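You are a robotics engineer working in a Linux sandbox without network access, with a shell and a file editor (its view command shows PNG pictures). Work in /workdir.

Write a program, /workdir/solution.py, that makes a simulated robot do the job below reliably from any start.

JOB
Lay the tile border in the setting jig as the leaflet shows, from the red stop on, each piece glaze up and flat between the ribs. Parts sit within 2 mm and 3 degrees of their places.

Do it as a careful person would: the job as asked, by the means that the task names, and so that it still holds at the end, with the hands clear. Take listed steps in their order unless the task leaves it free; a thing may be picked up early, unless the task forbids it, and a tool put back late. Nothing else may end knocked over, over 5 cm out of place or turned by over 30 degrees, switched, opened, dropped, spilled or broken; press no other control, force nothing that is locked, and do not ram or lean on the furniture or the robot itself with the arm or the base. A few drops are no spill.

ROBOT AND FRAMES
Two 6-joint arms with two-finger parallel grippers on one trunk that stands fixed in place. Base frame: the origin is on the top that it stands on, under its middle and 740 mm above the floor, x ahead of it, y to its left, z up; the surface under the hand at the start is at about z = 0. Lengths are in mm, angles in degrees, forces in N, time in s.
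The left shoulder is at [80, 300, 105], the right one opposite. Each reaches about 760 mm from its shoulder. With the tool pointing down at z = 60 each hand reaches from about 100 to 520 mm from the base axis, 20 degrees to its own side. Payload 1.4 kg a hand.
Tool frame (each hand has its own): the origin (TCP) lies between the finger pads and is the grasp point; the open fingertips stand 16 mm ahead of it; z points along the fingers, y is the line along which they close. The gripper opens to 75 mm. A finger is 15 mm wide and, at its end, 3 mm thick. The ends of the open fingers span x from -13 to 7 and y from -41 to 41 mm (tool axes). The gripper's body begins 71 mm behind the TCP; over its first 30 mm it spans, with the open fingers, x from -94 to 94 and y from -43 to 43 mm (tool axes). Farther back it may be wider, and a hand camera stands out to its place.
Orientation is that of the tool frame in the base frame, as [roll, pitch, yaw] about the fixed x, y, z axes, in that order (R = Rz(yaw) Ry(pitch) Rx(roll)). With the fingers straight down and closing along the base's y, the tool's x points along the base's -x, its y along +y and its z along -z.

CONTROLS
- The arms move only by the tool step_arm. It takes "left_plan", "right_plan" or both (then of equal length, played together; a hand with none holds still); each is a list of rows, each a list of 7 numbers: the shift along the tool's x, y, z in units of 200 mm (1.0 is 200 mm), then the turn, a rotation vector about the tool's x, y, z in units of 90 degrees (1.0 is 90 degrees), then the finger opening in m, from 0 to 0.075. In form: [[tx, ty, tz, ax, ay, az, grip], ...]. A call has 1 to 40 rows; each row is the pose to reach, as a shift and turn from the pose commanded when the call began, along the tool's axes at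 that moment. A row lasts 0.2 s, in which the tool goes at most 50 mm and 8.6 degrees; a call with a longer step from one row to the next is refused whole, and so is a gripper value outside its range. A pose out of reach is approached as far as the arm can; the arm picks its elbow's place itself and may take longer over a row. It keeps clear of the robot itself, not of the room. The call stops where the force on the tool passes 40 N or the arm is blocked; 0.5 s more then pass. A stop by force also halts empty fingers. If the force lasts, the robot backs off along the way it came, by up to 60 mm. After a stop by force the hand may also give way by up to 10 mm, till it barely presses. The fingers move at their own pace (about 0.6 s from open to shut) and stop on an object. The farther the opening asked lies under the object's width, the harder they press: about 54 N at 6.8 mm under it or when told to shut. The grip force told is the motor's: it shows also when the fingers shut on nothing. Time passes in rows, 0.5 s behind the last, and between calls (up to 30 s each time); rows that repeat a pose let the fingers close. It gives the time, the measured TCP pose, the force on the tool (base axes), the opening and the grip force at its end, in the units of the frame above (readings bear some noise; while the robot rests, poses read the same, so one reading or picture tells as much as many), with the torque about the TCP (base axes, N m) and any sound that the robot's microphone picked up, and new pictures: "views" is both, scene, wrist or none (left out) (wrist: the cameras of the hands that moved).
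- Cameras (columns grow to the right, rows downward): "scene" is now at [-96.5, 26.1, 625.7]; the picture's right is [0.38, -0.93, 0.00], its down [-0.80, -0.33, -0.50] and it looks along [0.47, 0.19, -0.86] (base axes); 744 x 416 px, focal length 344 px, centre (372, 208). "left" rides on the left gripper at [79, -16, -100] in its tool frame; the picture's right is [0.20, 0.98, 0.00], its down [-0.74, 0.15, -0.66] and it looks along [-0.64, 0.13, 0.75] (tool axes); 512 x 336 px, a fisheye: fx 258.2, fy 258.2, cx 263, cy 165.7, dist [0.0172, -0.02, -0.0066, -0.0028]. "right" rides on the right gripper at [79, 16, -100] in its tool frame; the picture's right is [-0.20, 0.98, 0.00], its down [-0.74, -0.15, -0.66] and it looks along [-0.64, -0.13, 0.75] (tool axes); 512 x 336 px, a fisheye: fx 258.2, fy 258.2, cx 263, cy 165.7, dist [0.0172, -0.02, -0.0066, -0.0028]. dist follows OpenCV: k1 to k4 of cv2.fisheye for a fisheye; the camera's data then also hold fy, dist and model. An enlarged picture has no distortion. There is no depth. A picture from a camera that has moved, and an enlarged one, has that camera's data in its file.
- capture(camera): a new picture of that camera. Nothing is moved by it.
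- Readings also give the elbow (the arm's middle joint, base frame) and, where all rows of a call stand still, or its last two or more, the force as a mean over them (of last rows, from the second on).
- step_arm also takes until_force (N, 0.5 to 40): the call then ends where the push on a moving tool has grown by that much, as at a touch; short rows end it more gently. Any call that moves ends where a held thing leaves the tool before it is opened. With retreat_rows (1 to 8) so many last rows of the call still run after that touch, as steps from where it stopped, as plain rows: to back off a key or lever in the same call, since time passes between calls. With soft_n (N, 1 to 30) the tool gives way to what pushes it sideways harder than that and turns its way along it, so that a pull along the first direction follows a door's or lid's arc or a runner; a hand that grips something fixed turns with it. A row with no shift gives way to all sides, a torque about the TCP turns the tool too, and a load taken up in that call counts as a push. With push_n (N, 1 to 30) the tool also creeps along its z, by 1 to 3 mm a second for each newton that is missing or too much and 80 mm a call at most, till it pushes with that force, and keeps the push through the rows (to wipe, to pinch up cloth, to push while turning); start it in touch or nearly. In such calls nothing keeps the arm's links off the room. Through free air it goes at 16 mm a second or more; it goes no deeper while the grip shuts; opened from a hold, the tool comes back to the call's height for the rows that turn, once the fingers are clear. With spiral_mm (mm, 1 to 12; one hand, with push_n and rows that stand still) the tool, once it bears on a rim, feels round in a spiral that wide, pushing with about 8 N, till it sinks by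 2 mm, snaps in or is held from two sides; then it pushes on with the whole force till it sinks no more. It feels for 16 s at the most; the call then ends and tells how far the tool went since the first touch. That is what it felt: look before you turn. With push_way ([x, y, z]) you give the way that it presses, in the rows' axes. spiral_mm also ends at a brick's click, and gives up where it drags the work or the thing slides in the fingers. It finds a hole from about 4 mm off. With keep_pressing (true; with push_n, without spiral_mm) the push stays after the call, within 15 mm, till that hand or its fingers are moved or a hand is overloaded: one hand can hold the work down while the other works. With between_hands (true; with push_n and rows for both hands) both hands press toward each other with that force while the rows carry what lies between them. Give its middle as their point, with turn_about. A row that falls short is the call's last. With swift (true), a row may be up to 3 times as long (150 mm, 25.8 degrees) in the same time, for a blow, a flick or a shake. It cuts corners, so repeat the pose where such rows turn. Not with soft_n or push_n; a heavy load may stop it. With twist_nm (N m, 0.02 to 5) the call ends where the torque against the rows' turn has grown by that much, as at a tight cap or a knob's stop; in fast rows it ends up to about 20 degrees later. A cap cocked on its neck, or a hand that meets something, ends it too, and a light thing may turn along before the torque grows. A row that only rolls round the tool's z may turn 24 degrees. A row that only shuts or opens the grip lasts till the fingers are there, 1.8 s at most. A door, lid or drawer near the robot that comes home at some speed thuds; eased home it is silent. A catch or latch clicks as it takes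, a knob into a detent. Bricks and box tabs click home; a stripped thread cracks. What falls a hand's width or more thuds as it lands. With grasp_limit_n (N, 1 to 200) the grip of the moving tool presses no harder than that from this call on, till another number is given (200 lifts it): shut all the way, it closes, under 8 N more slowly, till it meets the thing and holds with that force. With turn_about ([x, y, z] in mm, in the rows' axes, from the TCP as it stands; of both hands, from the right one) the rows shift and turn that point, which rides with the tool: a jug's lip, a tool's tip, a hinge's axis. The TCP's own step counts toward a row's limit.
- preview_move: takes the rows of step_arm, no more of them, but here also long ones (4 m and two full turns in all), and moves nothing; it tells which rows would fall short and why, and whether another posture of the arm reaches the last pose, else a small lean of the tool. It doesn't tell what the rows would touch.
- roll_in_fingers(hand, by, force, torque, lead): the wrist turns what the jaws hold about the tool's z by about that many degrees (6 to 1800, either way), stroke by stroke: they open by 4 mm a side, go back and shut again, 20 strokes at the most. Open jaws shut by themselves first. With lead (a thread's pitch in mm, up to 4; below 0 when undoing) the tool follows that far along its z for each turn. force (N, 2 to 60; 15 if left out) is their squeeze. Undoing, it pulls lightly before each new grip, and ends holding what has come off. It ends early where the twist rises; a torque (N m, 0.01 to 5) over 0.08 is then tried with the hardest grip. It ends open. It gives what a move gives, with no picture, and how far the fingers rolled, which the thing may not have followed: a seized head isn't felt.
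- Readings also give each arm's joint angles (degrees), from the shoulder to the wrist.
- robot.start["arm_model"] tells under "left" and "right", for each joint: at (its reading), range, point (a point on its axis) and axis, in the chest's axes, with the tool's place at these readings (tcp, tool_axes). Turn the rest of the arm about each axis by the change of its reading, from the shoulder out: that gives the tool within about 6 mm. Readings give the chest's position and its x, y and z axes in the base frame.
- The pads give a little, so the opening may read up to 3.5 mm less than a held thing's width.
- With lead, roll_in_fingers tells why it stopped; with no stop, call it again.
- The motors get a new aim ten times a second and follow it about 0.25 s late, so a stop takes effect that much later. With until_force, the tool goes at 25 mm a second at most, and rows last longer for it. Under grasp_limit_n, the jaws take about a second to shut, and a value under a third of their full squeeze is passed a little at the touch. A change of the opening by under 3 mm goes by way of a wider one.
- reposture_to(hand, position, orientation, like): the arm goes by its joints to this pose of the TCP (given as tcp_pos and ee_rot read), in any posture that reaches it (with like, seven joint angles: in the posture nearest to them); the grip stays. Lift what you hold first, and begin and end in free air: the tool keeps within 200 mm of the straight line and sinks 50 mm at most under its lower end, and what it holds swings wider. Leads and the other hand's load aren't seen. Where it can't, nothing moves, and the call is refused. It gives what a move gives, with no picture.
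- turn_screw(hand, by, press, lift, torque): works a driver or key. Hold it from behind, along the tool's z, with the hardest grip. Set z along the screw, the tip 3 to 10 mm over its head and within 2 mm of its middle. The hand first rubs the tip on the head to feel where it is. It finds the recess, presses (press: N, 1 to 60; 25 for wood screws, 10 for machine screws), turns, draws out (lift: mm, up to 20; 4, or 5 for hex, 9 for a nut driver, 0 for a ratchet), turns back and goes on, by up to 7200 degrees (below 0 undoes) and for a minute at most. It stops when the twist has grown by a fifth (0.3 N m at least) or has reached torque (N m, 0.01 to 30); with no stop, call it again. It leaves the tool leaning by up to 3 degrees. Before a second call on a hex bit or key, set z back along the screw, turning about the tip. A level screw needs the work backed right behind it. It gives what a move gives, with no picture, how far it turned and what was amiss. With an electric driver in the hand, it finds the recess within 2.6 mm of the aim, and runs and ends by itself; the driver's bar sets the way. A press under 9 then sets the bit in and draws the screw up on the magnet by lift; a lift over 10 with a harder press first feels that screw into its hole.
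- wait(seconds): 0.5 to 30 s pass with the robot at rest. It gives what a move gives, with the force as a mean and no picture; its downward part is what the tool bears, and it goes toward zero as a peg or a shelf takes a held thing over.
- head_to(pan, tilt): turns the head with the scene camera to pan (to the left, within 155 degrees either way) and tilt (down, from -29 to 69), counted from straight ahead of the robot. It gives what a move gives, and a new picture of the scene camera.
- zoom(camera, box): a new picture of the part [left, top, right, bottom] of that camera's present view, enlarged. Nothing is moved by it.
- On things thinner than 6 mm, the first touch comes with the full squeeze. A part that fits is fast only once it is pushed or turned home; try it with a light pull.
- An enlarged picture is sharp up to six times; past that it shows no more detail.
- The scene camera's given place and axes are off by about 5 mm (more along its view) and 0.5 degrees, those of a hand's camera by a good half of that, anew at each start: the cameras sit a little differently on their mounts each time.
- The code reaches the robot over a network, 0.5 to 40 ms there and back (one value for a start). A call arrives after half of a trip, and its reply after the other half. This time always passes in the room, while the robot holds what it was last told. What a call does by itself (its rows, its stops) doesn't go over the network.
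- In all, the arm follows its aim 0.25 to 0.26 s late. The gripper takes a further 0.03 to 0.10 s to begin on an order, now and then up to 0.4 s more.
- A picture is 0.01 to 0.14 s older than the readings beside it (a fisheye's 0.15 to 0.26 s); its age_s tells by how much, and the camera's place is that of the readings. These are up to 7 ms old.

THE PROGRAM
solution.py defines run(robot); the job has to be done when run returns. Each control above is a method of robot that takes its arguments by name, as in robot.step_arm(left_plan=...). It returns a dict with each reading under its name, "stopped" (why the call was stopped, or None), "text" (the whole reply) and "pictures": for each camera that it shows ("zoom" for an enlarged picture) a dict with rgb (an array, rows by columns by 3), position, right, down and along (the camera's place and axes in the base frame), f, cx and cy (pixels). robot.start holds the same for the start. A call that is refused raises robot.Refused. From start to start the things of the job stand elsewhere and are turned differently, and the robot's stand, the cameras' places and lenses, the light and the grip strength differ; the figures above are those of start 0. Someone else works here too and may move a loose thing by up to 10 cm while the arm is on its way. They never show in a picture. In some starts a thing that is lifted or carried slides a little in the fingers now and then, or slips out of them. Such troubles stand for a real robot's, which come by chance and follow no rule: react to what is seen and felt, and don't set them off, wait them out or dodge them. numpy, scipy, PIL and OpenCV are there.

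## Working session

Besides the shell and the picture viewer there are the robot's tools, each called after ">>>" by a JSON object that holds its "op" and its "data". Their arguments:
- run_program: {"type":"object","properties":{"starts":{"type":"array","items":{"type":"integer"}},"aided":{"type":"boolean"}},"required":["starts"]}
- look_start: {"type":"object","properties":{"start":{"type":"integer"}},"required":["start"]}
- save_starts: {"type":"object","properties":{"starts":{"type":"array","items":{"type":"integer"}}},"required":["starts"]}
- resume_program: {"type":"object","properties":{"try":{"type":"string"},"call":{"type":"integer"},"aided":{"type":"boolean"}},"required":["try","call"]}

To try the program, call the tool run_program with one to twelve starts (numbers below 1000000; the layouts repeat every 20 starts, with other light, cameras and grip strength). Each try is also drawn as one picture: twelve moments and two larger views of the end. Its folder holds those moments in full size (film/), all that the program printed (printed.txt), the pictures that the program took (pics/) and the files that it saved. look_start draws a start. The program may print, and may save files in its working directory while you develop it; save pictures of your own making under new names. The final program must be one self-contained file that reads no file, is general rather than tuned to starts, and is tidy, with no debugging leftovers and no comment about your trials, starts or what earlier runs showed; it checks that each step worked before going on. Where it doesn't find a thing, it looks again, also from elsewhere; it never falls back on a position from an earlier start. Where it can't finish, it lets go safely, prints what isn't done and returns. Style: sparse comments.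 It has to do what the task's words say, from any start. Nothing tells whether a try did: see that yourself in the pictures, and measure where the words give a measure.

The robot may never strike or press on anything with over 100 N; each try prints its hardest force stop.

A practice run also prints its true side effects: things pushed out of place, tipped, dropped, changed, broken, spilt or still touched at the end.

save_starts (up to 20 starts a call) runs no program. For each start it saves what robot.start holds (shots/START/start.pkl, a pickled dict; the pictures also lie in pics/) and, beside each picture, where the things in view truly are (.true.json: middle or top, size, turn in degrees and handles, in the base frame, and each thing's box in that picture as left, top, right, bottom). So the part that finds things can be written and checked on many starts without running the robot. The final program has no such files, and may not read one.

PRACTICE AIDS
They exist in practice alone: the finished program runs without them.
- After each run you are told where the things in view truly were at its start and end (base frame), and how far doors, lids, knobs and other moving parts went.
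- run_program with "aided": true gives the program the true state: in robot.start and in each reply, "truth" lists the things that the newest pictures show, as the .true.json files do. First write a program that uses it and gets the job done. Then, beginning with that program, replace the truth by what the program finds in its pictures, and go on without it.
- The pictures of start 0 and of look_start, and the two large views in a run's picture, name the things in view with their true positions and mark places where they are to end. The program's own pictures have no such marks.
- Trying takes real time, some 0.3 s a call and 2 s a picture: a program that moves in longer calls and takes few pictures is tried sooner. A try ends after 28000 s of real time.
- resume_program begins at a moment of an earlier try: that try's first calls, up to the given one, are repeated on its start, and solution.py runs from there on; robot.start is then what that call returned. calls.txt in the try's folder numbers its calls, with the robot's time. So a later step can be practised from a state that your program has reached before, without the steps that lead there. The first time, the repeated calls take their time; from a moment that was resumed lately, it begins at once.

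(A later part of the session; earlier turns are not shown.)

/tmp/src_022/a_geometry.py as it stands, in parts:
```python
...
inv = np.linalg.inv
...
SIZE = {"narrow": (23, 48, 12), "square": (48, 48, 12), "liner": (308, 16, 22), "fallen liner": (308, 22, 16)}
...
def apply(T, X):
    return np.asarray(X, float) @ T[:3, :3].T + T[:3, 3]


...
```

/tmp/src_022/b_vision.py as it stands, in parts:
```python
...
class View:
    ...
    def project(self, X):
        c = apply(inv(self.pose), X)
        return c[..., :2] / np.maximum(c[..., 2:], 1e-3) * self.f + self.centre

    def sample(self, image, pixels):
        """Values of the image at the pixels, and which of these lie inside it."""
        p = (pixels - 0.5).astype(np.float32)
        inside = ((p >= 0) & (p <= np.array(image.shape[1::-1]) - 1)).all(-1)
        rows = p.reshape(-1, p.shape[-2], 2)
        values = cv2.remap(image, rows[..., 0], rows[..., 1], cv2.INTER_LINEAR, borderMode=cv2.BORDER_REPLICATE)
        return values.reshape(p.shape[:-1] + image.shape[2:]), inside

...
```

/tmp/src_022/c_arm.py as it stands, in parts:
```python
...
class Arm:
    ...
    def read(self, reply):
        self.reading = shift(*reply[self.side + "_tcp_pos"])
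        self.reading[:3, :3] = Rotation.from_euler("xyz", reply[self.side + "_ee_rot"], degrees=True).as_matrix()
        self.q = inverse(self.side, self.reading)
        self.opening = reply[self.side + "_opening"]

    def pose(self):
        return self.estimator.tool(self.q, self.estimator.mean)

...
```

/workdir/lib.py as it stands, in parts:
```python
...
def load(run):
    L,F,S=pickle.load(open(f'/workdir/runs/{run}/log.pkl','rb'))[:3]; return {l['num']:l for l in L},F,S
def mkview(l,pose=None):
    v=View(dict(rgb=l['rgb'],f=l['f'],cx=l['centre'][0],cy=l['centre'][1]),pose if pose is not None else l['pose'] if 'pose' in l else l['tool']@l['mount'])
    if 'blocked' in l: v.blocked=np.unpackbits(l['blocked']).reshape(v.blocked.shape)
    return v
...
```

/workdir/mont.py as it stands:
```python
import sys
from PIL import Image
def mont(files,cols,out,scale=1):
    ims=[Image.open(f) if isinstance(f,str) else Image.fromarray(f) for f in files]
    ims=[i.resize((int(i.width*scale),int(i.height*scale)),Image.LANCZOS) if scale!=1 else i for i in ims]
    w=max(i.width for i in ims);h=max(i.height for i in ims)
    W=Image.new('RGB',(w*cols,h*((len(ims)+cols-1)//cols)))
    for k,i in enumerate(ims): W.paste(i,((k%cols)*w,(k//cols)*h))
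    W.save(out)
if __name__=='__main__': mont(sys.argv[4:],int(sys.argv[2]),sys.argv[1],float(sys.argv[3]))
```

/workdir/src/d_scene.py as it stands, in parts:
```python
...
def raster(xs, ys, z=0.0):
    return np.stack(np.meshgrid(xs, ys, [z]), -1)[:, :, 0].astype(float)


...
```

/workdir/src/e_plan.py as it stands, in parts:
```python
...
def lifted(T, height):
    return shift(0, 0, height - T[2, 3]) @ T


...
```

```bash
cd /workdir && cat src_dbg/z_debug.py src_dbg/inject.py src_dbg/topple.py only_liners.py show.sh t_end.py sub.py lib.py
```

```text
# ======== DEV HOOKS
import pickle, time, functools, traceback
from PIL import Image
np.set_printoptions(precision=2, suppress=True, linewidth=170)
DBG = dict(n=0, truth={}, t=0, log=[], job=None, fits=[])
def P(*a):
    with open('dbg.txt', 'a') as f: print(f"[{DBG['t']:.0f}]", *a, file=f)
def pv(T):
    v = to_vector(T); return np.r_[v[:3], v[3:] / DEG]
class Spy:
    def __init__(self, robot): self.r, self.start, self.Refused, self.calls = robot, robot.start, robot.Refused, 0
    def __getattr__(self, name):
        def call(**k):
            out = getattr(self.r, name)(**k); self.calls += 1
            DBG['t'] = out.get('t', DBG['t']); DBG['calls'] = self.calls
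            if out.get('truth'): DBG['truth'] = out['truth']
            if out.get('stopped'): P('STOPPED', name, self.calls, out['stopped'])
            if name != 'preview_move' and ('short' in out['text'] or 'reach' in out['text']): P('TEXT', self.calls, [l for l in out['text'].split('\n') if 'reach' in l or 'short' in l])
            DBG['last'] = out
            if 'sound' in out and out['sound']: P('SOUND', out['sound'])
            return out
        return call
def _draw(view, F, im=None):
    im = np.clip(view.rgb, 0, 255).astype('uint8') if im is None else im
    if len(F.points):
        for u, ok in zip(view.project(apply(F.pose, F.points)), F.found):
            if abs(u).max() < 3000: cv2.circle(im, tuple(((u - .5) * 16).astype(int)), 16, (0, 255, 255) if ok else (255, 0, 0), -1, cv2.LINE_AA, 4)
    return im
_fit = fit
def fit(shape, T, views, sigma, pivot=(0, 0, 0), boxes=(), search=2):
    F = _fit(shape, T, views, sigma, pivot, boxes, search)
    v = views[0]
    if hasattr(v, 'num'):
        for w in views:
            w.ims = getattr(w, 'ims', {}); w.ims[getattr(shape, 'form', 'jig')] = (w.project(apply(F.pose, F.points)) if len(F.points) else [], F.found)
            im = np.clip(w.rgb, 0, 255).astype('uint8'); im[w.blocked > 0, 2] |= 64
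            for U, found in w.ims.values():
                for u, ok in zip(U, found):
                    if abs(u).max() < 3000: cv2.circle(im, tuple(((u - .5) * 16).astype(int)), 14, (0, 255, 255) if ok else (255, 0, 0), -1, cv2.LINE_AA, 4)
            Image.fromarray(im).save(f'h{w.num:03d}.jpg', quality=90)
        Pv = shift(*pivot)
        if VERBOSE: P(f'   fit#{v.num}', getattr(shape, 'form', 'jig'), f'sup {F.support():.2f}/{len(F.found)}', pv(inv(T @ Pv) @ F.pose @ Pv))
        DBG['fits'].append((v.num, getattr(shape, 'form', 'jig'), getattr(shape, 'laid', getattr(shape, 'lowest', 0)), T, [(w.num, w.pose.copy()) for w in views], sigma, pivot, boxes, search, F.pose))
    return F
_look = Arm.look
def look(self):
    v = _look(self); DBG['n'] += 1; v.num = DBG['n']
    DBG['log'].append(dict(num=v.num, side=self.side, rgb=v.rgb.astype('uint8'), f=v.f, centre=v.centre, blocked=np.packbits(v.blocked), q=self.q, opening=self.opening, tool=self.pose(), mount=v.mount, truth=DBG['truth'], call=DBG['calls']))
    return v
Arm.look = look
def wrap(cls, name, after=None, before=None):
    f = getattr(cls, name)
    @functools.wraps(f)
    def g(self, *a, **k):
        if before: before(self, *a)
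        c0 = DBG.get('calls', 0); r = f(self, *a, **k); DBG['used'] = DBG.get('calls', 0) - c0
        if after: after(self, r, *a)
        return r
    setattr(cls, name, g)
def true_in_jig(slot):
    tr = DBG['truth']; J = [t for t in tr if 'jig' in t['name']]
    if not J: return ''
    J = flat_pose(*J[0]['centre'][:2], 0, J[0]['yaw'] * DEG); at = apply(J, SLOTS[slot])
    C = [t for t in tr if t['name'].endswith(('tile', 'liner')) and BORDER[slot][1] in t['name']]
    if not C: return ''
    t = min(C, key=lambda t: norm(at[:2] - t['centre'][:2]))
    return f"TRUE {t['name']} {(apply(inv(J), t['centre']) - SLOTS[slot])[:2]} z{t['foot_top_z']} mid {t['centre'][2] - 22 - SIZE[BORDER[slot][1]][2] / 2} tilt {t['tilt']}"
def near_truth(T):
    C = [t for t in DBG['truth'] if t['name'].endswith(('tile', 'liner'))]
    t = min(C, key=lambda t: norm(T[:3, 3] + [0, 0, 6] - t['centre'])) if C else None
    return t and f"TRUE {t['name']} {t['centre']} yaw {t['yaw']} tilt {t['tilt']} z {t['foot_top_z']}"
def after_survey(job, views):
    DBG['ns'] = DBG.get('ns', -1) + 1
    P('survey jig', job.jig[:2, 3], f'{yaw_of(job.jig) / DEG:.0f}', f'far {job.planner.far:.0f}', '; '.join(f'{"ASKEW " * int(p.askew)}{p} {p.pose[0,3]:.0f},{p.pose[1,3]:.0f},{p.pose[2,3]:.0f}' for p in sorted(job.pieces, key=lambda p: not p.askew)))
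    odd = {t['name']: t for s in DBG['scene'][-5:] for t in s['truth'] if t['name'].endswith(('tile', 'liner')) and (t['tilt'] > 1 or t['foot_top_z'][0] not in (0, 4, 22))}
    for t in odd.values(): P('  ODD', t['name'], t['centre'], 'yaw', t['yaw'], 'tilt', t['tilt'], t['foot_top_z'])
_close = Job.close_up
def close_up(self, *a):
    v = _close(self, *a); DBG.setdefault('scene', []).append(dict(rgb=v.rgb.astype('uint8'), f=v.f, centre=v.centre, pose=v.pose, truth=DBG['truth'], call=DBG['calls'], laid=dict(self.laid))); return v
Job.close_up = close_up
wrap(Job, 'survey', after_survey)
wrap(Job, 'calibrate', lambda j, r, a: P('calibrated', a.side, 'mount', a.estimator.mean[MOUNT][:3], 'offs', a.estimator.mean[OFFSET] / DEG, 'jig', a.jig[:3, 3]))
wrap(Arm, 'locate_camera', lambda a, r, v: P('locate_camera', r, a.estimator.mean[MOUNT][:3]), lambda a, v: P('mount before', a.estimator.mean[MOUNT][:3]))
wrap(Job, 'pick', None, lambda j, a, p, g, spot: P(f"PICK call {DBG['calls']}", a.side, 'ASKEW' * int(p.askew), p, p.pose[:3, 3], f'spin {yaw_of(g @ DOWN) / DEG:.0f} tilt {180 - tilt_of(g) / DEG:.0f}', '' if spot is None else f'relay {spot[:2, 3]}'))
wrap(Job, 'grasp', lambda j, r, a, p, *x: P(f'grasped {a.opening:.1f} {p.form} hold', pv(a.hold @ x[1])))
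wrap(Job, 'put_down', None, lambda j, a, T, *x: P(f"PUT call {DBG['calls']}", T[:3, 3]))
def rel(s, r): return pv(inv(shift(*SLOTS[s]) @ turn(2, np.round(yaw_of(r) / (np.pi / 2)) * np.pi / 2)) @ r)
wrap(Job, 'inspect', lambda j, r, a, s: P('  inspect', rel(s, inv(a.jig) @ a.pose() @ a.hold), 'tips %.1f' % tip_height(inv(a.hold)), 'SLID' * int(pose_distance(a.first_hold, a.hold) > 6), pv(inv(a.first_hold) @ a.hold).round(1), true_in_jig(s)))
wrap(Arm, 'settle', lambda a, r, T, *x: VERBOSE and P('  settle', r, DBG['used'], pv(inv(T) @ a.pose())))
wrap(Arm, 'touch', lambda a, r, T, *x: P('  touch %.1f' % r, DBG['used'], 'tipz %.1f' % tip_height(a.pose())))
wrap(Arm, 'slide', lambda a, r, *x: P('  slide', r, DBG['used']))
wrap(Job, 'examine', lambda j, r, a, s, f, p: P('  EXAMINE', rel(s, r), np.array(misfit(f, r, s)), true_in_jig(s)))
wrap(Arm, 'sink', lambda a, r, T: VERBOSE and P('  sink', DBG['used'], pv(inv(T) @ a.pose())))
for _n in ('locate_tile', 'locate_liner'):
    wrap(Job, _n, lambda j, r, a, p, g: P('  LOCATE', pv(r), 'rough', p.pose[:3, 3], near_truth(r)))
wrap(Job, 'stand_up', None, lambda j, a, p, g: p.form != 'liner' and P(f"STANDUP call {DBG['calls']}"))
wrap(Job, 'place', lambda j, r, a, s, g: P('LAID', s, pv(inv(shift(*SLOTS[s])) @ j.laid[s]) if s in j.laid else None, true_in_jig(s)))
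wrap(Job, 'feel', lambda j, r, a, s, p: P('  FEEL ends', apply(r, [(-154, 0, 0), (154, 0, 0)])[:, 2], 'y %.2f' % (r[1, 3] - SLOTS[s][1]), true_in_jig(s)))
for _n in ('insert_tile', 'insert_liner'):
    wrap(Job, _n, lambda j, r, a, s, *x: P('  INSERT', r, x[1:], pv(inv(a.jig @ x[0]) @ a.pose() @ a.hold), pv(inv(a.first_hold) @ a.hold).round(1)))
_move = Arm.move
def move(self, T, **k):
    r = _move(self, T, **k)
    if TRACE and self.held and 'liner' in self.held.form and self.jig is not None and (self.pose() @ self.hold)[2, 3] < 42:
        P('     mv', r, 'cmd', apply(inv(self.jig) @ T @ self.hold, [(-154, 0, 0), (154, 0, 0)]).ravel().round(1), 'is', apply(inv(self.jig) @ self.pose() @ self.hold, [(-154, 0, 0), (154, 0, 0)]).ravel().round(1), 'F', np.round(np.array(DBG['last'][self.side + '_ft_force']) @ self.jig[:3, :3], 1))
    if TRACE and self.grip == 1: P('     tv', r, 'cmd %.1f is %.1f' % (tip_height(T), tip_height(self.pose())), 'Fz', DBG['last'][self.side + '_ft_force'][2])
    return r
Arm.move = move
TRACE = True
VERBOSE = True
_Tinit = Trouble.__init__
Trouble.__init__ = lambda self, *a: (P('TROUBLE', *a, 'call', DBG.get('calls'), 'pic', DBG['n']), _Tinit(self, *a))[1]
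_run = run
def run(robot):
    t0 = time.time()
    try: _run(Spy(robot))
    except Exception: print(traceback.format_exc()[-900:]); P(traceback.format_exc())
    finally:
        pickle.dump((DBG['log'], DBG['fits'], DBG.get('scene')), open('log.pkl', 'wb')); P('calls', DBG.get('calls'), 'looks', DBG['n'], 'real %.0f' % (time.time() - t0), 'cpu %.0f' % time.process_time())
# dev only: lets pieces fall in mid-swing
_route = Planner.route
IRNG = np.random.default_rng(int(time.time() * 1000) % 100000)
_follow = Arm.follow
def follow(self, poses, **k):
    if self.held and len(poses) > 12 and DBG.get('drop_slot') != DBG.get('slot') and IRNG.random() < DROP.get(self.held.form, 0) and not k:
        DBG['drop_slot'] = DBG.get('slot')
        n = int(len(poses) * IRNG.uniform(0.25, 0.85))
        cmds = [forward(self.side, self.estimator.joints_for(T) + self.lead) for T in poses[:n + 3]]
        if n > 12 and not self.send(cmds[:n - 10]): return False
        cmds = cmds[n - 10 if n > 12 else 0:]
        rows = [to_vector(inv(self.command) @ T) / np.repeat([200, 90 * DEG], 3) for T in cmds]
        g = [0] * (len(rows) - 3) + [(self.held.size[1] + 5) / 1000] * 3
        self.read(self.robot.step_arm(**{self.side + '_plan': [[*map(float, r), x] for r, x in zip(rows, g)]}))
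        self.in_step = False; self.resume(); self.rise(80); self.set_grip(0)
        P('INJECTED DROP', self.held, self.pose()[:3, 3])
        return False
    return _follow(self, poses, **k)
Arm.follow = follow
wrap(Job, 'fill', None, lambda j, s: DBG.update(slot=s))
# dev only: lets a liner fall on its side
_lift = Job.lift
def lift(self, arm):
    if arm.held.form == 'liner' and DBG.get('toppled') != DBG.get('slot') and (arm.held.relayed or DBG['slot'] == 9):
        DBG['toppled'] = DBG['slot']
        arm.rise(arm.held.pose[2, 3] + 22)
        L = arm.pose() @ arm.hold; T0 = arm.pose()
        opts = [L @ turn(0, s * 62 * DEG) @ inv(arm.hold) for s in (1, -1)]
        opts = [T for T in opts if arm.margin(T) > 2 and post_gap(arm, T) > 0]
        if opts:
            T = opts[DBG['slot'] % len(opts)]
            arm.move(T); arm.set_grip(40); arm.move(T @ shift(0, 0, -25)); arm.move(shift(0, 0, 40) @ T0); arm.set_grip(0)
            P('TOPPLED')
    _lift(self, arm)
Job.lift = lift
wrap(Job, 'fill', None, lambda j, s: DBG.update(slot=s))
def _run(robot):
    job = Job(robot)
    job.missing = lambda: [s for s in ORDER if s not in job.laid]
    for slot in ORDER:
        if not job.fill(slot): break
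    job.finish(); print('missing', job.missing())
#!/bin/bash
# show.sh RUN pattern
for d in /workdir/runs/$1_start*; do echo "== $(basename $d) $(tail -1 $d/dbg.txt)"; grep -E "$2" $d/dbg.txt | cut -c1-${3:-200}; done
exec(open('/workdir/lib.py').read())
import re
from PIL import Image
def locates():
    for run in sorted(glob.glob('runs/02[1-9]_start*')):
        name=run.split('/')[1]; L,F,S=load(name); last=None
        for line in open(run+'/dbg.txt'):
            if m:=re.search(r'fit#(\d+) fallen liner',line): last=int(m[1])
            if 'LOCATE' in line and 'liner' in line:
                f=[f for f in F if f[0]==last and f[1]=='liner'][-1]; v=mkview(L[last],f[4][0][1])
                yield name,last,v,f[-1],L[last]
if __name__=='__main__':
    D=[(n,k,v,T,{x:l[x] for x in ('truth','side','tool')}) for n,k,v,T,l in locates()]; print(len(D))
    for d in D: d[2].rgb=d[2].rgb.astype('uint8')
    pickle.dump([(n,k,dict(rgb=v.rgb,f=v.f,centre=v.centre,pose=v.pose,blocked=np.packbits(v.blocked)),T,l) for n,k,v,T,l in D],open('/tmp/locs.pkl','wb'))
    pick=[d for d in D if d[0]=='024_start12' and d[1]==20]+D[::4][:17]
    ims=[]
    for n,k,v,T,l in pick:
        im=v.rgb.copy()
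        for x in (-154,154):
            u=v.project(apply(T,(x,0,22)))
            if abs(u).max()<2000: cv2.circle(im,tuple(u.astype(int)),4,(255,0,0),-1)
        w=im.shape[1]; im=im[:int(w*.8),int(w*.25):int(w*.75)]; im=cv2.resize(im,(210,336),interpolation=cv2.INTER_AREA); cv2.putText(im,f'{n[1:3]}_{n[9:]}#{k}',(3,14),0,.5,(0,255,255),1); ims.append(im)
    Image.fromarray(np.vstack([np.hstack(ims[i:i+6]) for i in (0,6,12)])).save('v/ends.png')
def sub(f,*pairs):
    f='/workdir/'+f; s=open(f).read()
    for a,b in zip(pairs[::2],pairs[1::2]):
        assert s.count(a)==1,(f,a,s.count(a)); s=s.replace(a,b)
    open(f,'w').write(s)
def between(f,a,b,new):
    f='/workdir/'+f; s=open(f).read(); assert s.count(a)==1,(a,s.count(a)); i=s.index(a); j=s.index(b,i+1) if b else len(s)
    open(f,'w').write(s[:i]+new+s[j:])
import sys,pickle,time,glob
exec('\n'.join(open(f).read() for f in sorted(glob.glob('/workdir/src/*.py'))))
from mont import mont
np.set_printoptions(precision=2,suppress=True,linewidth=170)
def pv(T):
    v=to_vector(T); return np.r_[v[:3],v[3:]/DEG]
def load(run):
    L,F,S=pickle.load(open(f'/workdir/runs/{run}/log.pkl','rb'))[:3]; return {l['num']:l for l in L},F,S
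def mkview(l,pose=None):
    v=View(dict(rgb=l['rgb'],f=l['f'],cx=l['centre'][0],cy=l['centre'][1]),pose if pose is not None else l['pose'] if 'pose' in l else l['tool']@l['mount'])
    if 'blocked' in l: v.blocked=np.unpackbits(l['blocked']).reshape(v.blocked.shape)
    return v
def crop(v,X,pad=20,k=4,pts=(),gamma=1):
    u=v.project(X); a=np.maximum(u.min(0).astype(int)-pad,0); b=u.max(0).astype(int)+pad
    im=(255*(v.rgb[a[1]:b[1],a[0]:b[0]]/255)**gamma).astype('uint8'); im=cv2.resize(im,None,fx=k,fy=k,interpolation=cv2.INTER_CUBIC)
    for P,c in zip(pts,[(0,255,255),(255,0,255),(0,255,0)]):
        for p in (v.project(P)-a)*k-.5: cv2.circle(im,tuple((p*16).astype(int)),20,c,-1,cv2.LINE_AA,4)
    return im
def epts(shape,T,v): return apply(T,shape.edges(apply(inv(T),v.pose[:3,3]))[:,:3])
```

View /workdir/v/ends.png

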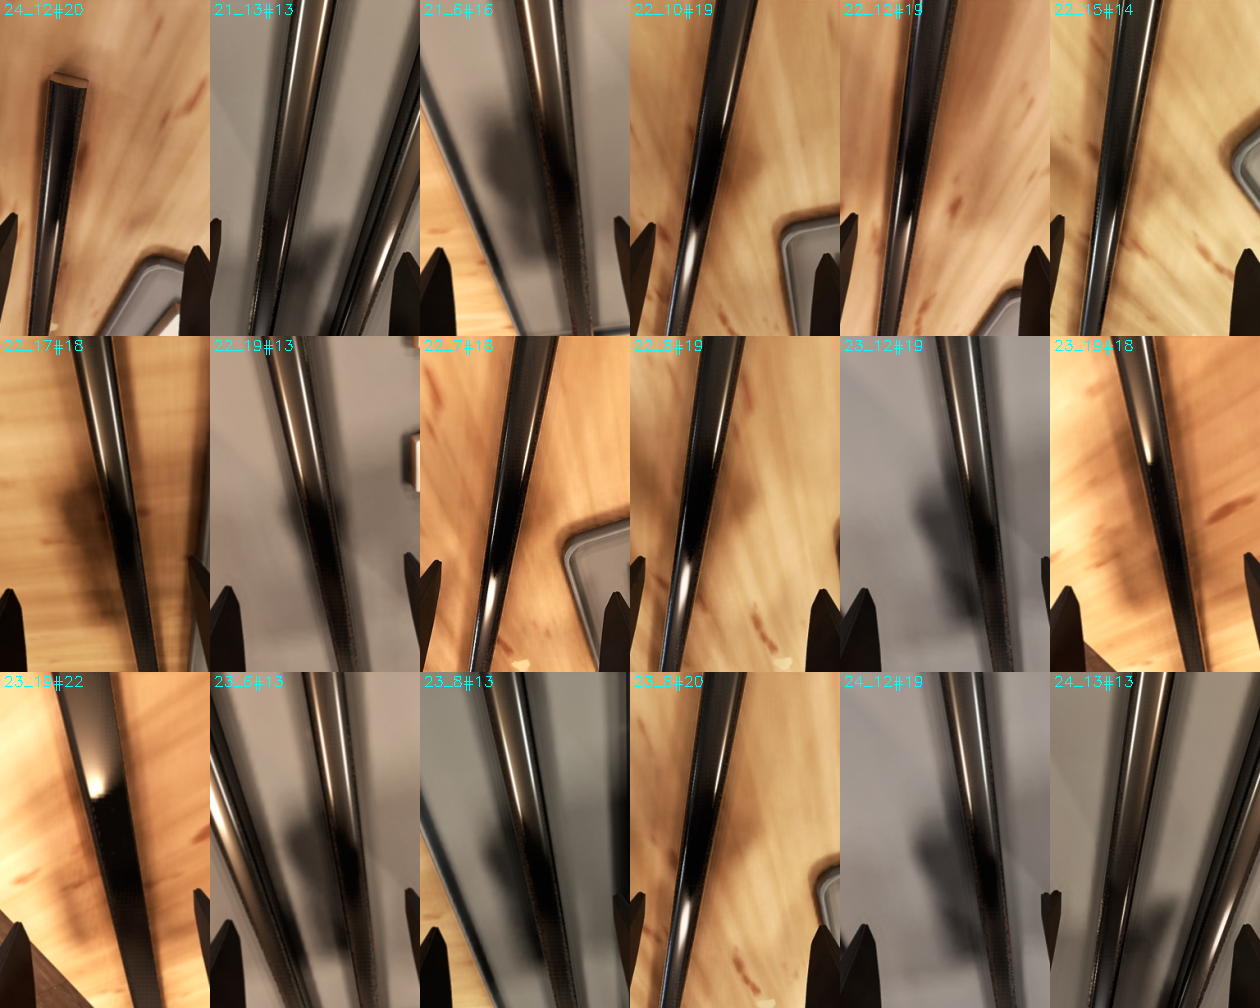

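```bash
cd /workdir && cat > t_end2.py <<'E'
exec(open('/workdir/lib.py').read())
from PIL import Image
D=pickle.load(open('/tmp/locs.pkl','rb'))
ims=[]
for n,k,l,T,x in D[::3]:
    v=mkview(l); 
    e=np.sign(apply(inv(T),v.pose[:3,3]+v.pose[:3,2]*100)[0]-apply(inv(T),v.pose[:3,3])[0])
    u=v.project(apply(T,(e*154,0,22))); h,w=v.rgb.shape[:2]
    im=v.rgb.astype('uint8').copy(); im=np.pad(im,((0,200),(0,0),(0,0)))
    if abs(u).max()<2000: cv2.circle(im,tuple(u.astype(int)),2,(255,0,0),-1)
    c=int(np.clip(u[0],90,w-90)); im=im[h-180:h+60,c-90:c+90].copy()
    cv2.putText(im,f'{n[1:3]}_{n[9:]}#{k} {u[1]:.0f}/{h}',(3,14),0,.45,(0,255,255),1); ims.append(im)
ims=ims[:28]
while len(ims)%7: ims.append(ims[0]*0)
Image.fromarray(np.vstack([np.hstack(ims[i:i+7]) for i in range(0,len(ims),7)])).save('v/ends2.png')
print(v.rgb.shape,v.f,v.centre)
E
python t_end2.py
```

```text
(512, 512, 3) 398.2 [255.8 342.2]
```

View /workdir/v/ends2.png

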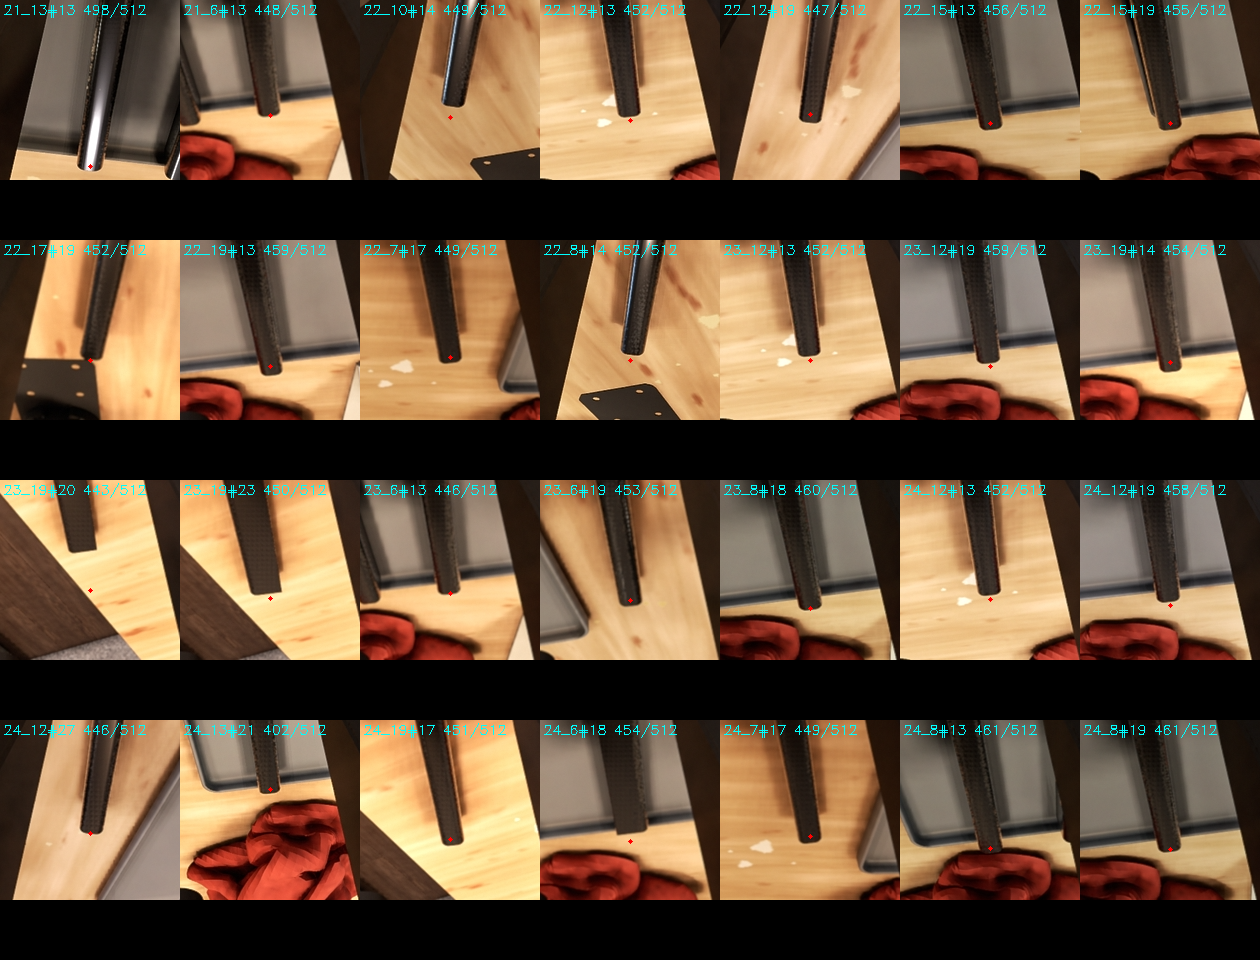

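View /workdir/start0/pics/000_left.png

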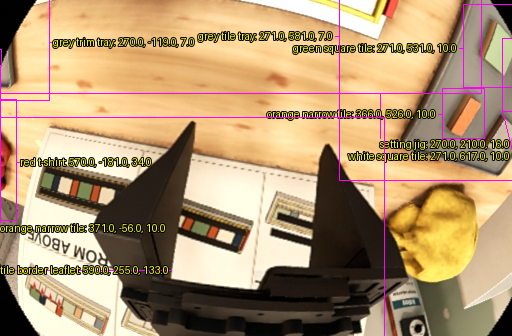

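```bash
cd /workdir && cat > t_end3.py <<'E'
exec(open('/workdir/lib.py').read())
def liner_shift(view, pose, dbg=False):
    length, _, height = SIZE["liner"]
    way, along = np.sign(view.pose[:3, 2] @ pose[:3, 0]), np.arange(0, 280, 2)
    X = apply(pose, raster(way * along, [-19, -15, -6, -3, 0, 3, 6, 15, 19], height - 2))
    grey, inside = view.sample(view.rgb.mean(-1), view.project(X))
    core, flank = grey[2:7].min(0), np.minimum(grey[:2].max(0), grey[7:].max(0))
    dark = np.percentile(core[:40], 70)
    there, gone = core < 0.65 * flank, core > np.maximum(0.75 * flank, 1.5 * dark + 15)
    score = np.cumsum(inside.all(0) * (1.0 * there - gone)) - abs(along - length / 2) / 20
    if dbg: print(''.join('+' if a else '-' if b else '.' for a,b in zip(there&inside.all(0),gone&inside.all(0))), '%.0f'%dark)
    return way * (along[score.argmax()] - length / 2)
D=pickle.load(open('/tmp/locs.pkl','rb'))
for n,k,l,T,x in D:
    v=mkview(l)
    C=[t for t in x['truth'] if t['name'].endswith('liner')]
    t=min(C,key=lambda t:abs(apply(inv(T),t['centre'])[1]))
    way=np.sign(v.pose[:3,2]@T[:3,0])
    T=lifted(T,t['foot_top_z'][1]-22)
    s=liner_shift(v,T); tr=apply(inv(T),t['centre'])[0]
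    print(n,k,'meas %5.0f true %5.0f diff %4.0f'%(s*way,tr*way,(s-tr)*way),t['foot_top_z'],end=' '); liner_shift(v,T,True)
E
python t_end3.py | cut -c1-230
```

```text
021_start13 13 meas     6 true     4 diff    2 [4.0, 26.0] +++++++++++++++++++++++++++++++++++++++++++++++++++++++++++++++++++++++++++++++++---........................................................ 15
021_start13 17 meas    56 true     6 diff   50 [4.0, 26.0] ++++++++++++++++++++++++++++++++++++++++++++++++++++++++++++++++.-.++++++++++++..++++------+++++++..++++++.................................. 21
021_start13 18 meas    54 true     2 diff   52 [0.0, 22.0] ++++++++++++++++++++++++++++++++++++++++++++++++++++++++++++++++++++++++++++++++++.......+++++++++..+++++.----------........................ 28
021_start6 13 meas     0 true     5 diff   -5 [4.0, 26.0] ++++++++++++++++++++++++++++++++++++++++++++++++++++++++++++++++++++++++++++++.---------------------------.++++++++++++..................... 23
021_start6 16 meas   124 true     5 diff  119 [4.0, 26.0] +++++++++++++++++++++++++++++++++++++++++++++++++++++++++++++++++..+++++++++++++..++++---------.++++++.........------...++++++++++++++++++++ 28
022_start10 13 meas    80 true     1 diff   79 [4.0, 26.0] ++++++++++++++++++++++++++++++++++++++++++++++++++++++++++++++++++++++++...++++++++++---------...++++++++.+++++++....+...................... 14
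022_start10 14 meas   -10 true   -17 diff    7 [0.0, 22.0] ++++++++++++++++++++++++++++++++++++++++++++++++++++++++++++++++++++++++.------------------------------------------------................... 20
022_start10 18 meas    12 true     1 diff   11 [4.0, 26.0] ++++++++++++++++++++++++++++++++++++++++++++++++++++++++++++++++++++++++..++++++++++--------+..+++--------.+................................ 14
022_start10 19 meas    -8 true   -15 diff    7 [0.0, 22.0] ++++++++++++++++++++++++++++++++++++++++++++++++++++++++++++++++++++++++++-----------------------------------............................... 19
022_start12 13 meas    -4 true    -1 diff   -3 [0.0, 22.0] ++++++++++++++++++++++++++++++++++++++++++++++++++++++++++++++++++++++++++++------------------------------------------...................... 18
022_start12 14 meas    14 true     8 diff    6 [0.0, 22.0] +++++++++++++++++++++++++++++++++++++++++++++++++++++++++++++++++++++++++++++++++++++.--------------------------------------................ 23
022_start12 18 meas    -2 true     1 diff   -3 [4.0, 26.0] +++++++++++++++++++++++++++++++++++++++++++++++++++++++++++++++++--.+++++++++-----------++++++.------++++...++++++.......................... 21
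022_start12 19 meas    12 true     5 diff    7 [0.0, 22.0] ++++++++++++++++++++++++++++++++++++++++++++++++++++++++++++++++++++++++++++++++++++----------------------------------------................ 34
022_start13 13 meas     4 true     4 diff    0 [4.0, 26.0] ++++++++++++++++++++++++++++++++++++++++++++++++++++++++++++++++++++++++++++++++-----....................................................... 14
022_start13 19 meas     0 true     3 diff   -3 [4.0, 26.0] +++++++++++++++++++++++++++++++++++++++++++++++++++++++++++................................................................................. 12
022_start15 13 meas     8 true     7 diff    1 [4.0, 26.0] ++++++++++++++++++++++++++++++++++++++++++++++++++++++++++++++++++++++++++++++++++-----------------------.++++++++++........................ 11
022_start15 14 meas    -4 true   -10 diff    6 [0.0, 22.0] ++++++++++++++++++++++++++++++++++++++++++++++++++++++++++++++++++++++++++++----------------------------------....------.................... 23
022_start15 15 meas    10 true     3 diff    7 [0.0, 22.0] +++++++++++++++++++++++++++++++++++++++++++++++++++++++++++++++++++++++++++++++++++-----------------------------+......-.................... 23
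022_start15 19 meas     8 true     6 diff    2 [4.0, 26.0] +++++++++++++++++++++++++++++++++++++++++++++++++++++++++++++++++++++++...++++++++----------+++++++++++........+..-......................... 15
022_start15 20 meas     8 true    10 diff   -2 [0.0, 22.0] ++++++++++++++++++++++++++++++++++++++++++++++++++++++++++++++++++++++++++++++++++--------------+++++++++---------------.................... 38
022_start17 18 meas     2 true    -0 diff    2 [0.0, 22.0] +++++++++++++++++++++++++++++++++++++++++++++++++++++++++++++++++++++++++++++++----------------------------..++++++++....................... 15
022_start17 19 meas     4 true    -8 diff   12 [0.0, 22.0] ++++++++++++++++++++++++++++++++++++++++++++++++++++++++++++++++++++++++++++++++............................................................ 28
022_start17 23 meas    26 true     1 diff   25 [4.0, 26.0] ++++++++++++++++++++++++++++++++++++++++++++++++++++++++++++++++++++.++++++++++.---.+++++++---.-----........-.+++........................... 15
022_start17 24 meas    14 true    -2 diff   16 [0.0, 22.0] +++++++++++++++++++++++++++++++++++++++++++++++++++++++++++++++++++++++++++++++++++++..---...........................+...................... 24
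022_start19 13 meas    12 true    23 diff  -11 [4.0, 26.0] ++++++++++++++++++++++++++++++++++++++++++++++++++++++++++++++++++++++++++++++++++++------------------.++++++++.--.......................... 14
022_start19 17 meas     6 true    16 diff  -10 [0.0, 22.0] +++++++++++++++++++++++++++++++++++++++++++++++++++++++++++++++++++++++++++++++++--------------------------------------..................... 21
022_start7 13 meas     4 true   -19 diff   23 [4.0, 26.0] +++++++++++++++++++++++++++++++++++++++++++++++++++++++++++++++++++..+-+++++++++-------------------------------............................. 20
022_start7 17 meas     6 true     2 diff    4 [0.0, 22.0] +++++++++++++++++++++++++++++++++++++++++++++++++++++++++++++++++++++++++++++++++---------------------------------------.................... 15
022_start7 18 meas     6 true   -12 diff   18 [0.0, 22.0] +++++++++++++++++++++++++++++++++++++++++++++++++++++++++++++++++++++++++++++++++-----------------------------------........................ 19
022_start8 13 meas    66 true     3 diff   63 [4.0, 26.0] ++++++++++++++++++++++++++++++++++++++++++++++++++++++++++++++++++++....++++++..++..+++.++.-.....+++++......+++............................. 14
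022_start8 14 meas    -6 true   -11 diff    5 [0.0, 22.0] +++++++++++++++++++++++++++++++++++++++++++++++++++++++++++++++++++++++++++-------------------+............................................. 22
022_start8 18 meas     6 true     3 diff    3 [4.0, 26.0] +++++++++++++++++++++++++++++++++++++++++++++++++++++++++++++++++++++.+++++++++++--------------++++++++++..----............................. 13
022_start8 19 meas    -8 true   -12 diff    4 [0.0, 22.0] ++++++++++++++++++++++++++++++++++++++++++++++++++++++++++++++++++++++++++-------------------++++.....------------------.................... 21
023_start12 13 meas    -4 true    -1 diff   -3 [0.0, 22.0] ++++++++++++++++++++++++++++++++++++++++++++++++++++++++++++++++++++++++++++------------------------------------------...................... 19
023_start12 14 meas    14 true     8 diff    6 [0.0, 22.0] +++++++++++++++++++++++++++++++++++++++++++++++++++++++++++++++++++++++++++++++++++++-------------------------------------.................. 27
023_start12 15 meas     2 true    -3 diff    5 [0.0, 22.0] +++++++++++++++++++++++++++++++++++++++++++++++++++++++++++++++++++++++++++++++--------------------------------------------................. 34
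023_start12 19 meas    -4 true     0 diff   -4 [4.0, 26.0] ++++++++++++++++++++++++++++++++++++++++++++++++++++++++++++++++...+++++++++-----------++++++.-----.++++....+++++........................... 20
023_start12 20 meas    -2 true     0 diff   -2 [4.0, 26.0] ++++++++++++++++++++++++++++++++++++++++++++++++++++++++++++++++...++++++++++----------++++++------.++++...++++++........................... 21
023_start12 21 meas    10 true     5 diff    5 [0.0, 22.0] +++++++++++++++++++++++++++++++++++++++++++++++++++++++++++++++++++++++++++++++++++.----------------------------------------................ 31
023_start19 14 meas    12 true    22 diff  -10 [4.0, 26.0] ++++++++++++++++++++++++++++++++++++++++++++++++++++++++++++++++++++++++..++++++++++------------------.++++++++++.--........................ 26
023_start19 18 meas     6 true    15 diff   -9 [0.0, 22.0] +++++++++++++++++++++++++++++++++++++++++++++++++++++++++++++++++++++++++++++++++---------------------------------------.................... 22
023_start19 19 meas     2 true    13 diff  -11 [0.0, 16.0] +++++++++++++++++++++++++++++++++++++++++++++++++++++++++++++++++++++++++++++++-----------------------------------.---------................ 16
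023_start19 20 meas     4 true    13 diff   -9 [0.0, 16.0] ++++++++++++++++++++++++++++++++++++++++++++++++++++++++++++++++++++++++++++++++------------------------------.............................. 42
023_start19 21 meas     6 true    13 diff   -7 [0.0, 16.0] +++++++++++++++++++++++++++++++++++++++++++++++++++++++++++++++++++++++++++++++++-------------------------------............................ 36
023_start19 22 meas     2 true    14 diff  -12 [0.0, 16.0] +++++++++++++++++++++++++++++++++++++++++++++++++++++++++++++++++++++++++++++++.----------------------------------...--------............... 18
023_start19 23 meas     4 true    15 diff  -11 [0.0, 16.0] ++++++++++++++++++++++++++++++++++++++++++++++++++++++++++++++++++++++++++++++++------------------------------------..--------.............. 20
023_start19 24 meas     2 true    13 diff  -11 [0.0, 16.0] +++++++++++++++++++++++++++++++++++++++++++++++++++++++++++++++++++++++++++++++--------------------------------------..-------.............. 23
023_start19 25 meas     2 true    14 diff  -12 [0.0, 16.0] +++++++++++++++++++++++++++++++++++++++++++++++++++++++++++++++++++++++++++++++-------------------------------------..--------.............. 20
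023_start6 13 meas     0 true     5 diff   -5 [4.0, 26.0] +++++++++++++++++++++++++++++++++++++++++++++++++++++++++++++++++++.++++++++++---------------------------.+++++++++++++..................... 22
023_start6 17 meas   124 true     5 diff  119 [4.0, 26.0] ++++++++++++++++++++++++++++++++++++++++++++++++++++++++++++++++++..+++++++++++...++++---------.++++...........-----...+++++++++++++++++++++ 27
023_start6 18 meas     2 true     7 diff   -5 [4.0, 20.0] +++++++++++++++++++++++++++++++++++++++++++++++++++++++++++++++++++++++....++++------------++++++.---------.....++++++++++++++.............. 18
023_start6 19 meas     8 true    -1 diff    9 [0.0, 22.0] ++++++++++++++++++++++++++++++++++++++++++++++++++++++++++++++++++++++++++++++++++----------------------...-----------...................... 19
023_start8 13 meas    66 true     3 diff   63 [4.0, 26.0] ++++++++++++++++++++++++++++++++++++++++++++++++++++++++++++++++++++...+++++++..++.++++.++.---..++++++......+++............................. 14
023_start8 14 meas    -4 true   -10 diff    6 [0.0, 22.0] +++++++++++++++++++++++++++++++++++++++++++++++++++++++++++++++++++++++++++.------------------...+...............--......................... 21
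023_start8 18 meas     2 true     2 diff   -0 [4.0, 26.0] ++++++++++++++++++++++++++++++++++++++++++++++++++++++++++++++++++++.++++++++++.---------------+++++++++..------............................ 14
023_start8 19 meas     4 true     3 diff    1 [4.0, 26.0] ++++++++++++++++++++++++++++++++++++++++++++++++++++++++++++++++++++.+++++++++++--------------.+++++++++...-------.......................... 17
023_start8 20 meas    -4 true   -11 diff    7 [0.0, 22.0] ++++++++++++++++++++++++++++++++++++++++++++++++++++++++++++++++++++++++++++------------------.++................-----...................... 20
024_start12 13 meas    -4 true    -1 diff   -3 [0.0, 22.0] ++++++++++++++++++++++++++++++++++++++++++++++++++++++++++++++++++++++++++++-------------------------------------------..................... 18
024_start12 14 meas    16 true     8 diff    8 [0.0, 22.0] ++++++++++++++++++++++++++++++++++++++++++++++++++++++++++++++++++++++++++++++++++++++.-------------------------------------................ 24
024_start12 18 meas     8 true    13 diff   -5 [4.0, 26.0] +++++++++++++++++++++++++++++++++++++++++++++++++++++++++++++++++++++....+++++++++----------.+++++-------++++.....+......................... 23
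024_start12 19 meas    -4 true     1 diff   -5 [4.0, 26.0] +++++++++++++++++++++++++++++++++++++++++++++++++++++++++++++++++...++++++++-----------.++++++------+++++...++++++.......................... 21
024_start12 20 meas    88 true   106 diff  -18 [0.0, 22.0] ++++++++++++++++++++++++++++++++++++++++++++++++++++++++++++++++++++++++++++++++++++++++++++++++++++++++++++++++++++++++++.................. 32
024_start12 26 meas     6 true     3 diff    3 [0.0, 22.0] +++++++++++++++++++++++++++++++++++++++++++++++++++++++++++++++++++++++++++++++++----------------------------------------................... 23
024_start12 27 meas     2 true    -4 diff    6 [0.0, 22.0] +++++++++++++++++++++++++++++++++++++++++++++++++++++++++++++++++++++++++++++++----------------------------------------------............... 34
024_start13 13 meas     4 true     4 diff    0 [4.0, 26.0] ++++++++++++++++++++++++++++++++++++++++++++++++++++++++++++++++++++++++++++++++-----....................................................... 13
024_start13 19 meas     0 true     3 diff   -3 [4.0, 26.0] ++++++++++++++++++++++++++++++++++++++++++++++++++++++++++.................................................................................. 15
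024_start13 21 meas    94 true     6 diff   88 [4.0, 26.0] ++++++++++++++++++++++++++++++++++++++++++++++++++++++++++++++++++++++..+++++++-----++......----..+++++++.+++..........++++++.-------------- 25
024_start13 22 meas     0 true    -1 diff    1 [0.0, 22.0] ++++++++++++++++++++++++++++++++++++++++++++++++++++++++++++++++++++++++++++.....------------------------------------------------........... 27
024_start19 13 meas     4 true    13 diff   -9 [4.0, 26.0] ++++++++++++++++++++++++++++++++++++++++++++++++++++++++++++++++++++++++++++++++-------------------.++++++++-------......................... 15
024_start19 17 meas     8 true    16 diff   -8 [0.0, 22.0] ++++++++++++++++++++++++++++++++++++++++++++++++++++++++++++++++++++++++++++++++++-------------------------------------..................... 19
024_start6 13 meas     2 true     5 diff   -3 [4.0, 26.0] +++++++++++++++++++++++++++++++++++++++++++++++++++++++++++++++++++++++++++++++--------------------------.++++++++++++++.................... 20
024_start6 17 meas   124 true     5 diff  119 [4.0, 26.0] ++++++++++++++++++++++++++++++++++++++++++++++++++++++++++++++++++..++++++++++++...+++---------.+++++..........------...++++++++++++++++++++ 28
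024_start6 18 meas     2 true     7 diff   -5 [4.0, 20.0] ++++++++++++++++++++++++++++++++++++++++++++++++++++++++++++++++++++++.----++++.-----------++++++-------.++++....++++++++++++............... 19
024_start6 19 meas     6 true     9 diff   -3 [0.0, 22.0] +++++++++++++++++++++++++++++++++++++++++++++++++++++++++++++++++++++++++++++++++----------------------------------------................... 13
024_start7 13 meas     4 true   -19 diff   23 [4.0, 26.0] ++++++++++++++++++++++++++++++++++++++++++++++++++++++++++++++++++++.++.++++++++----------------------------................................ 19
024_start7 17 meas     8 true     2 diff    6 [0.0, 22.0] ++++++++++++++++++++++++++++++++++++++++++++++++++++++++++++++++++++++++++++++++++--------------------------------------.................... 15
024_start7 18 meas     6 true     3 diff    3 [0.0, 22.0] +++++++++++++++++++++++++++++++++++++++++++++++++++++++++++++++++++++++++++++++++.--------------------------------------.................... 16
024_start7 19 meas     8 true   -12 diff   20 [0.0, 22.0] ++++++++++++++++++++++++++++++++++++++++++++++++++++++++++++++++++++++++++++++++++----------------------------------........................ 20
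024_start8 13 meas    66 true     3 diff   63 [4.0, 26.0] ++++++++++++++++++++++++++++++++++++++++++++++++++++++++++++++++++++...+++++++..+..+++.++++--...+++++......++++............................. 13
024_start8 14 meas    -8 true   -12 diff    4 [0.0, 22.0] ++++++++++++++++++++++++++++++++++++++++++++++++++++++++++++++++++++++++++-------------------.++......----------------...................... 20
024_start8 18 meas     4 true     3 diff    1 [4.0, 26.0] +++++++++++++++++++++++++++++++++++++++++++++++++++++++++++++++++++++.++++++++++---------------+++++++++..-----............................. 15
024_start8 19 meas     4 true     3 diff    1 [4.0, 26.0] ++++++++++++++++++++++++++++++++++++++++++++++++++++++++++++++++++++.+++++++++++--------------+++++++++.......-............................. 12
024_start8 20 meas    -6 true   -12 diff    6 [0.0, 22.0] +++++++++++++++++++++++++++++++++++++++++++++++++++++++++++++++++++++++++++------------------.+++.....------------------.................... 19
```

```bash
cd /workdir && sed -i 's/view.rgb.mean(-1), view.project(X)/view.rgb.max(-1), view.project(X)/; s/(1.0 \* there - gone)/(there - 3.0 * gone)/' t_end3.py && python - <<'E'
s=open('t_end3.py').read()
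s=s[:s.index("    print(n,k,'meas")]+"""    R.append(s*way)
    if abs(s)>13: print(n,k,'meas %5.0f true %5.0f'%(s*way,tr*way),end=' '); liner_shift(v,T,True)
print(np.array(R).astype(int))
"""
s=s.replace("for n,k,l,T,x in D:","R=[]\nfor n,k,l,T,x in D:")
open('t_end3.py','w').write(s)
E
python t_end3.py | cut -c1-200
```

```text
021_start13 18 meas    54 true     2 +++++++++++++++++++++++++++++++++++++++++++++++++++++++++++++++++++++++++++++++++++-...........+++..+++++.----------........................ 35
021_start6 16 meas    16 true     5 ++++++++++++++++++++++++++++++++++++++++++++++++++++++++++++++++.....+++++++++++..++++---------..++++....--------------.++++++++++++++++++++ 35
022_start12 14 meas    14 true     8 +++++++++++++++++++++++++++++++++++++++++++++++++++++++++++++++++++++++++++++++++++++.--------------------------------------................ 33
022_start12 18 meas   -26 true     1 +++++++++++++++++++++++++++++++++++++++++++++++++++++++++++++++++----++++++++-----------+++++++.----.++++....+++++.......................... 26
022_start15 19 meas   -14 true     6 ++++++++++++++++++++++++++++++++++++++++++++++++++++++++++++++++++++++.---++++++++----------+++++++++++.------..---......................... 20
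023_start12 14 meas    14 true     8 +++++++++++++++++++++++++++++++++++++++++++++++++++++++++++++++++++++++++++++++++++++-------------------------------------.................. 37
023_start6 17 meas    16 true     5 ++++++++++++++++++++++++++++++++++++++++++++++++++++++++++++++++.....++++++++++...++++---------..+++......-------------.++++++++++++++++++++ 35
023_start8 13 meas   -18 true     3 ++++++++++++++++++++++++++++++++++++++++++++++++++++++++++++++++++++.---++++++..+.-......+------++++++..---.+++............................. 19
024_start12 14 meas    16 true     8 ++++++++++++++++++++++++++++++++++++++++++++++++++++++++++++++++++++++++++++++++++++++.-------------------------------------................ 34
024_start12 18 meas   -18 true    13 +++++++++++++++++++++++++++++++++++++++++++++++++++++++++++++++++++++-.--.++++++++----------.++++++..---.++++.....+......................... 28
024_start12 20 meas    88 true   106 ++++++++++++++++++++++++++++++++++++++++++++++++++++++++++++++++++++++++++++++++++++++++++++++++++++++++++++++++++++++++++.................. 41
024_start6 17 meas    16 true     5 +++++++++++++++++++++++++++++++++++++++++++++++++++++++++++++++++....+++++++++++...+++----------.++++....--------------.++++++++++++++++++++ 36
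024_start6 18 meas   -16 true     7 ++++++++++++++++++++++++++++++++++++++++++++++++++++++++++++++++++++++-.---++++.-----------++++++.------.+++.....++++++++++++............... 27
[  6  10  54   2  16 -10 -10  12  -8  -4  14 -26  12   4   0   8  -4  10 -14   8   2   4   2   6 -12   6   4   6   6   0  -6   6  -6  -4  14   2  -4  -2  10  12   6   2
   4   6   2   4   2   2   0  16   2   8 -18  -4   4   4  -4  -4  16 -18  -4  88   6   2   4   0   2   0   4   8   2  16 -16   6   4   8   6   8   0  -8   4   4  -6]
```

```bash
cd /workdir && python - <<'E'
s=open('t_end3.py').read()
s=s.replace("inside.all(0) * (there - 3.0 * gone)","np.select([~inside.all(0), there, gone, along > length / 2], [0, 1, -2, -1])")
open('t_end3.py','w').write(s)
E
python t_end3.py | cut -c1-200
```

```text
021_start6 16 meas    16 true     5 ++++++++++++++++++++++++++++++++++++++++++++++++++++++++++++++++.....+++++++++++..++++---------..++++....--------------.++++++++++++++++++++ 35
022_start10 13 meas    14 true     1 +++++++++++++++++++++++++++++++++++++++++++++++++++++++++++++++++++++++..---+++++++++-----------.+++++++....+++++.---....................... 21
022_start12 14 meas    14 true     8 +++++++++++++++++++++++++++++++++++++++++++++++++++++++++++++++++++++++++++++++++++++.--------------------------------------................ 33
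023_start12 14 meas    14 true     8 +++++++++++++++++++++++++++++++++++++++++++++++++++++++++++++++++++++++++++++++++++++-------------------------------------.................. 37
023_start6 17 meas    16 true     5 ++++++++++++++++++++++++++++++++++++++++++++++++++++++++++++++++.....++++++++++...++++---------..+++......-------------.++++++++++++++++++++ 35
024_start12 14 meas    16 true     8 ++++++++++++++++++++++++++++++++++++++++++++++++++++++++++++++++++++++++++++++++++++++.-------------------------------------................ 34
024_start12 20 meas    88 true   106 ++++++++++++++++++++++++++++++++++++++++++++++++++++++++++++++++++++++++++++++++++++++++++++++++++++++++++++++++++++++++++.................. 41
024_start6 18 meas   -16 true     7 ++++++++++++++++++++++++++++++++++++++++++++++++++++++++++++++++++++++-.---++++.-----------++++++.------.+++.....++++++++++++............... 27
[  6   2  10   2  16  14 -10  12  -8  -4  14  -2  12   4   0   8  -4  10   8   8   2   4   2   6  12   6   4   6   6   0  -6   6  -6  -4  14   2  -4  -2  10  12   6   2
   4   6   2   4   2   2   0  16   2   8   0  -4   4   4  -4  -4  16   8  -4  88   6   2   4   0   2   0   4   8   2   4 -16   6   4   8   6   8   0  -8   4   4  -6]
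```

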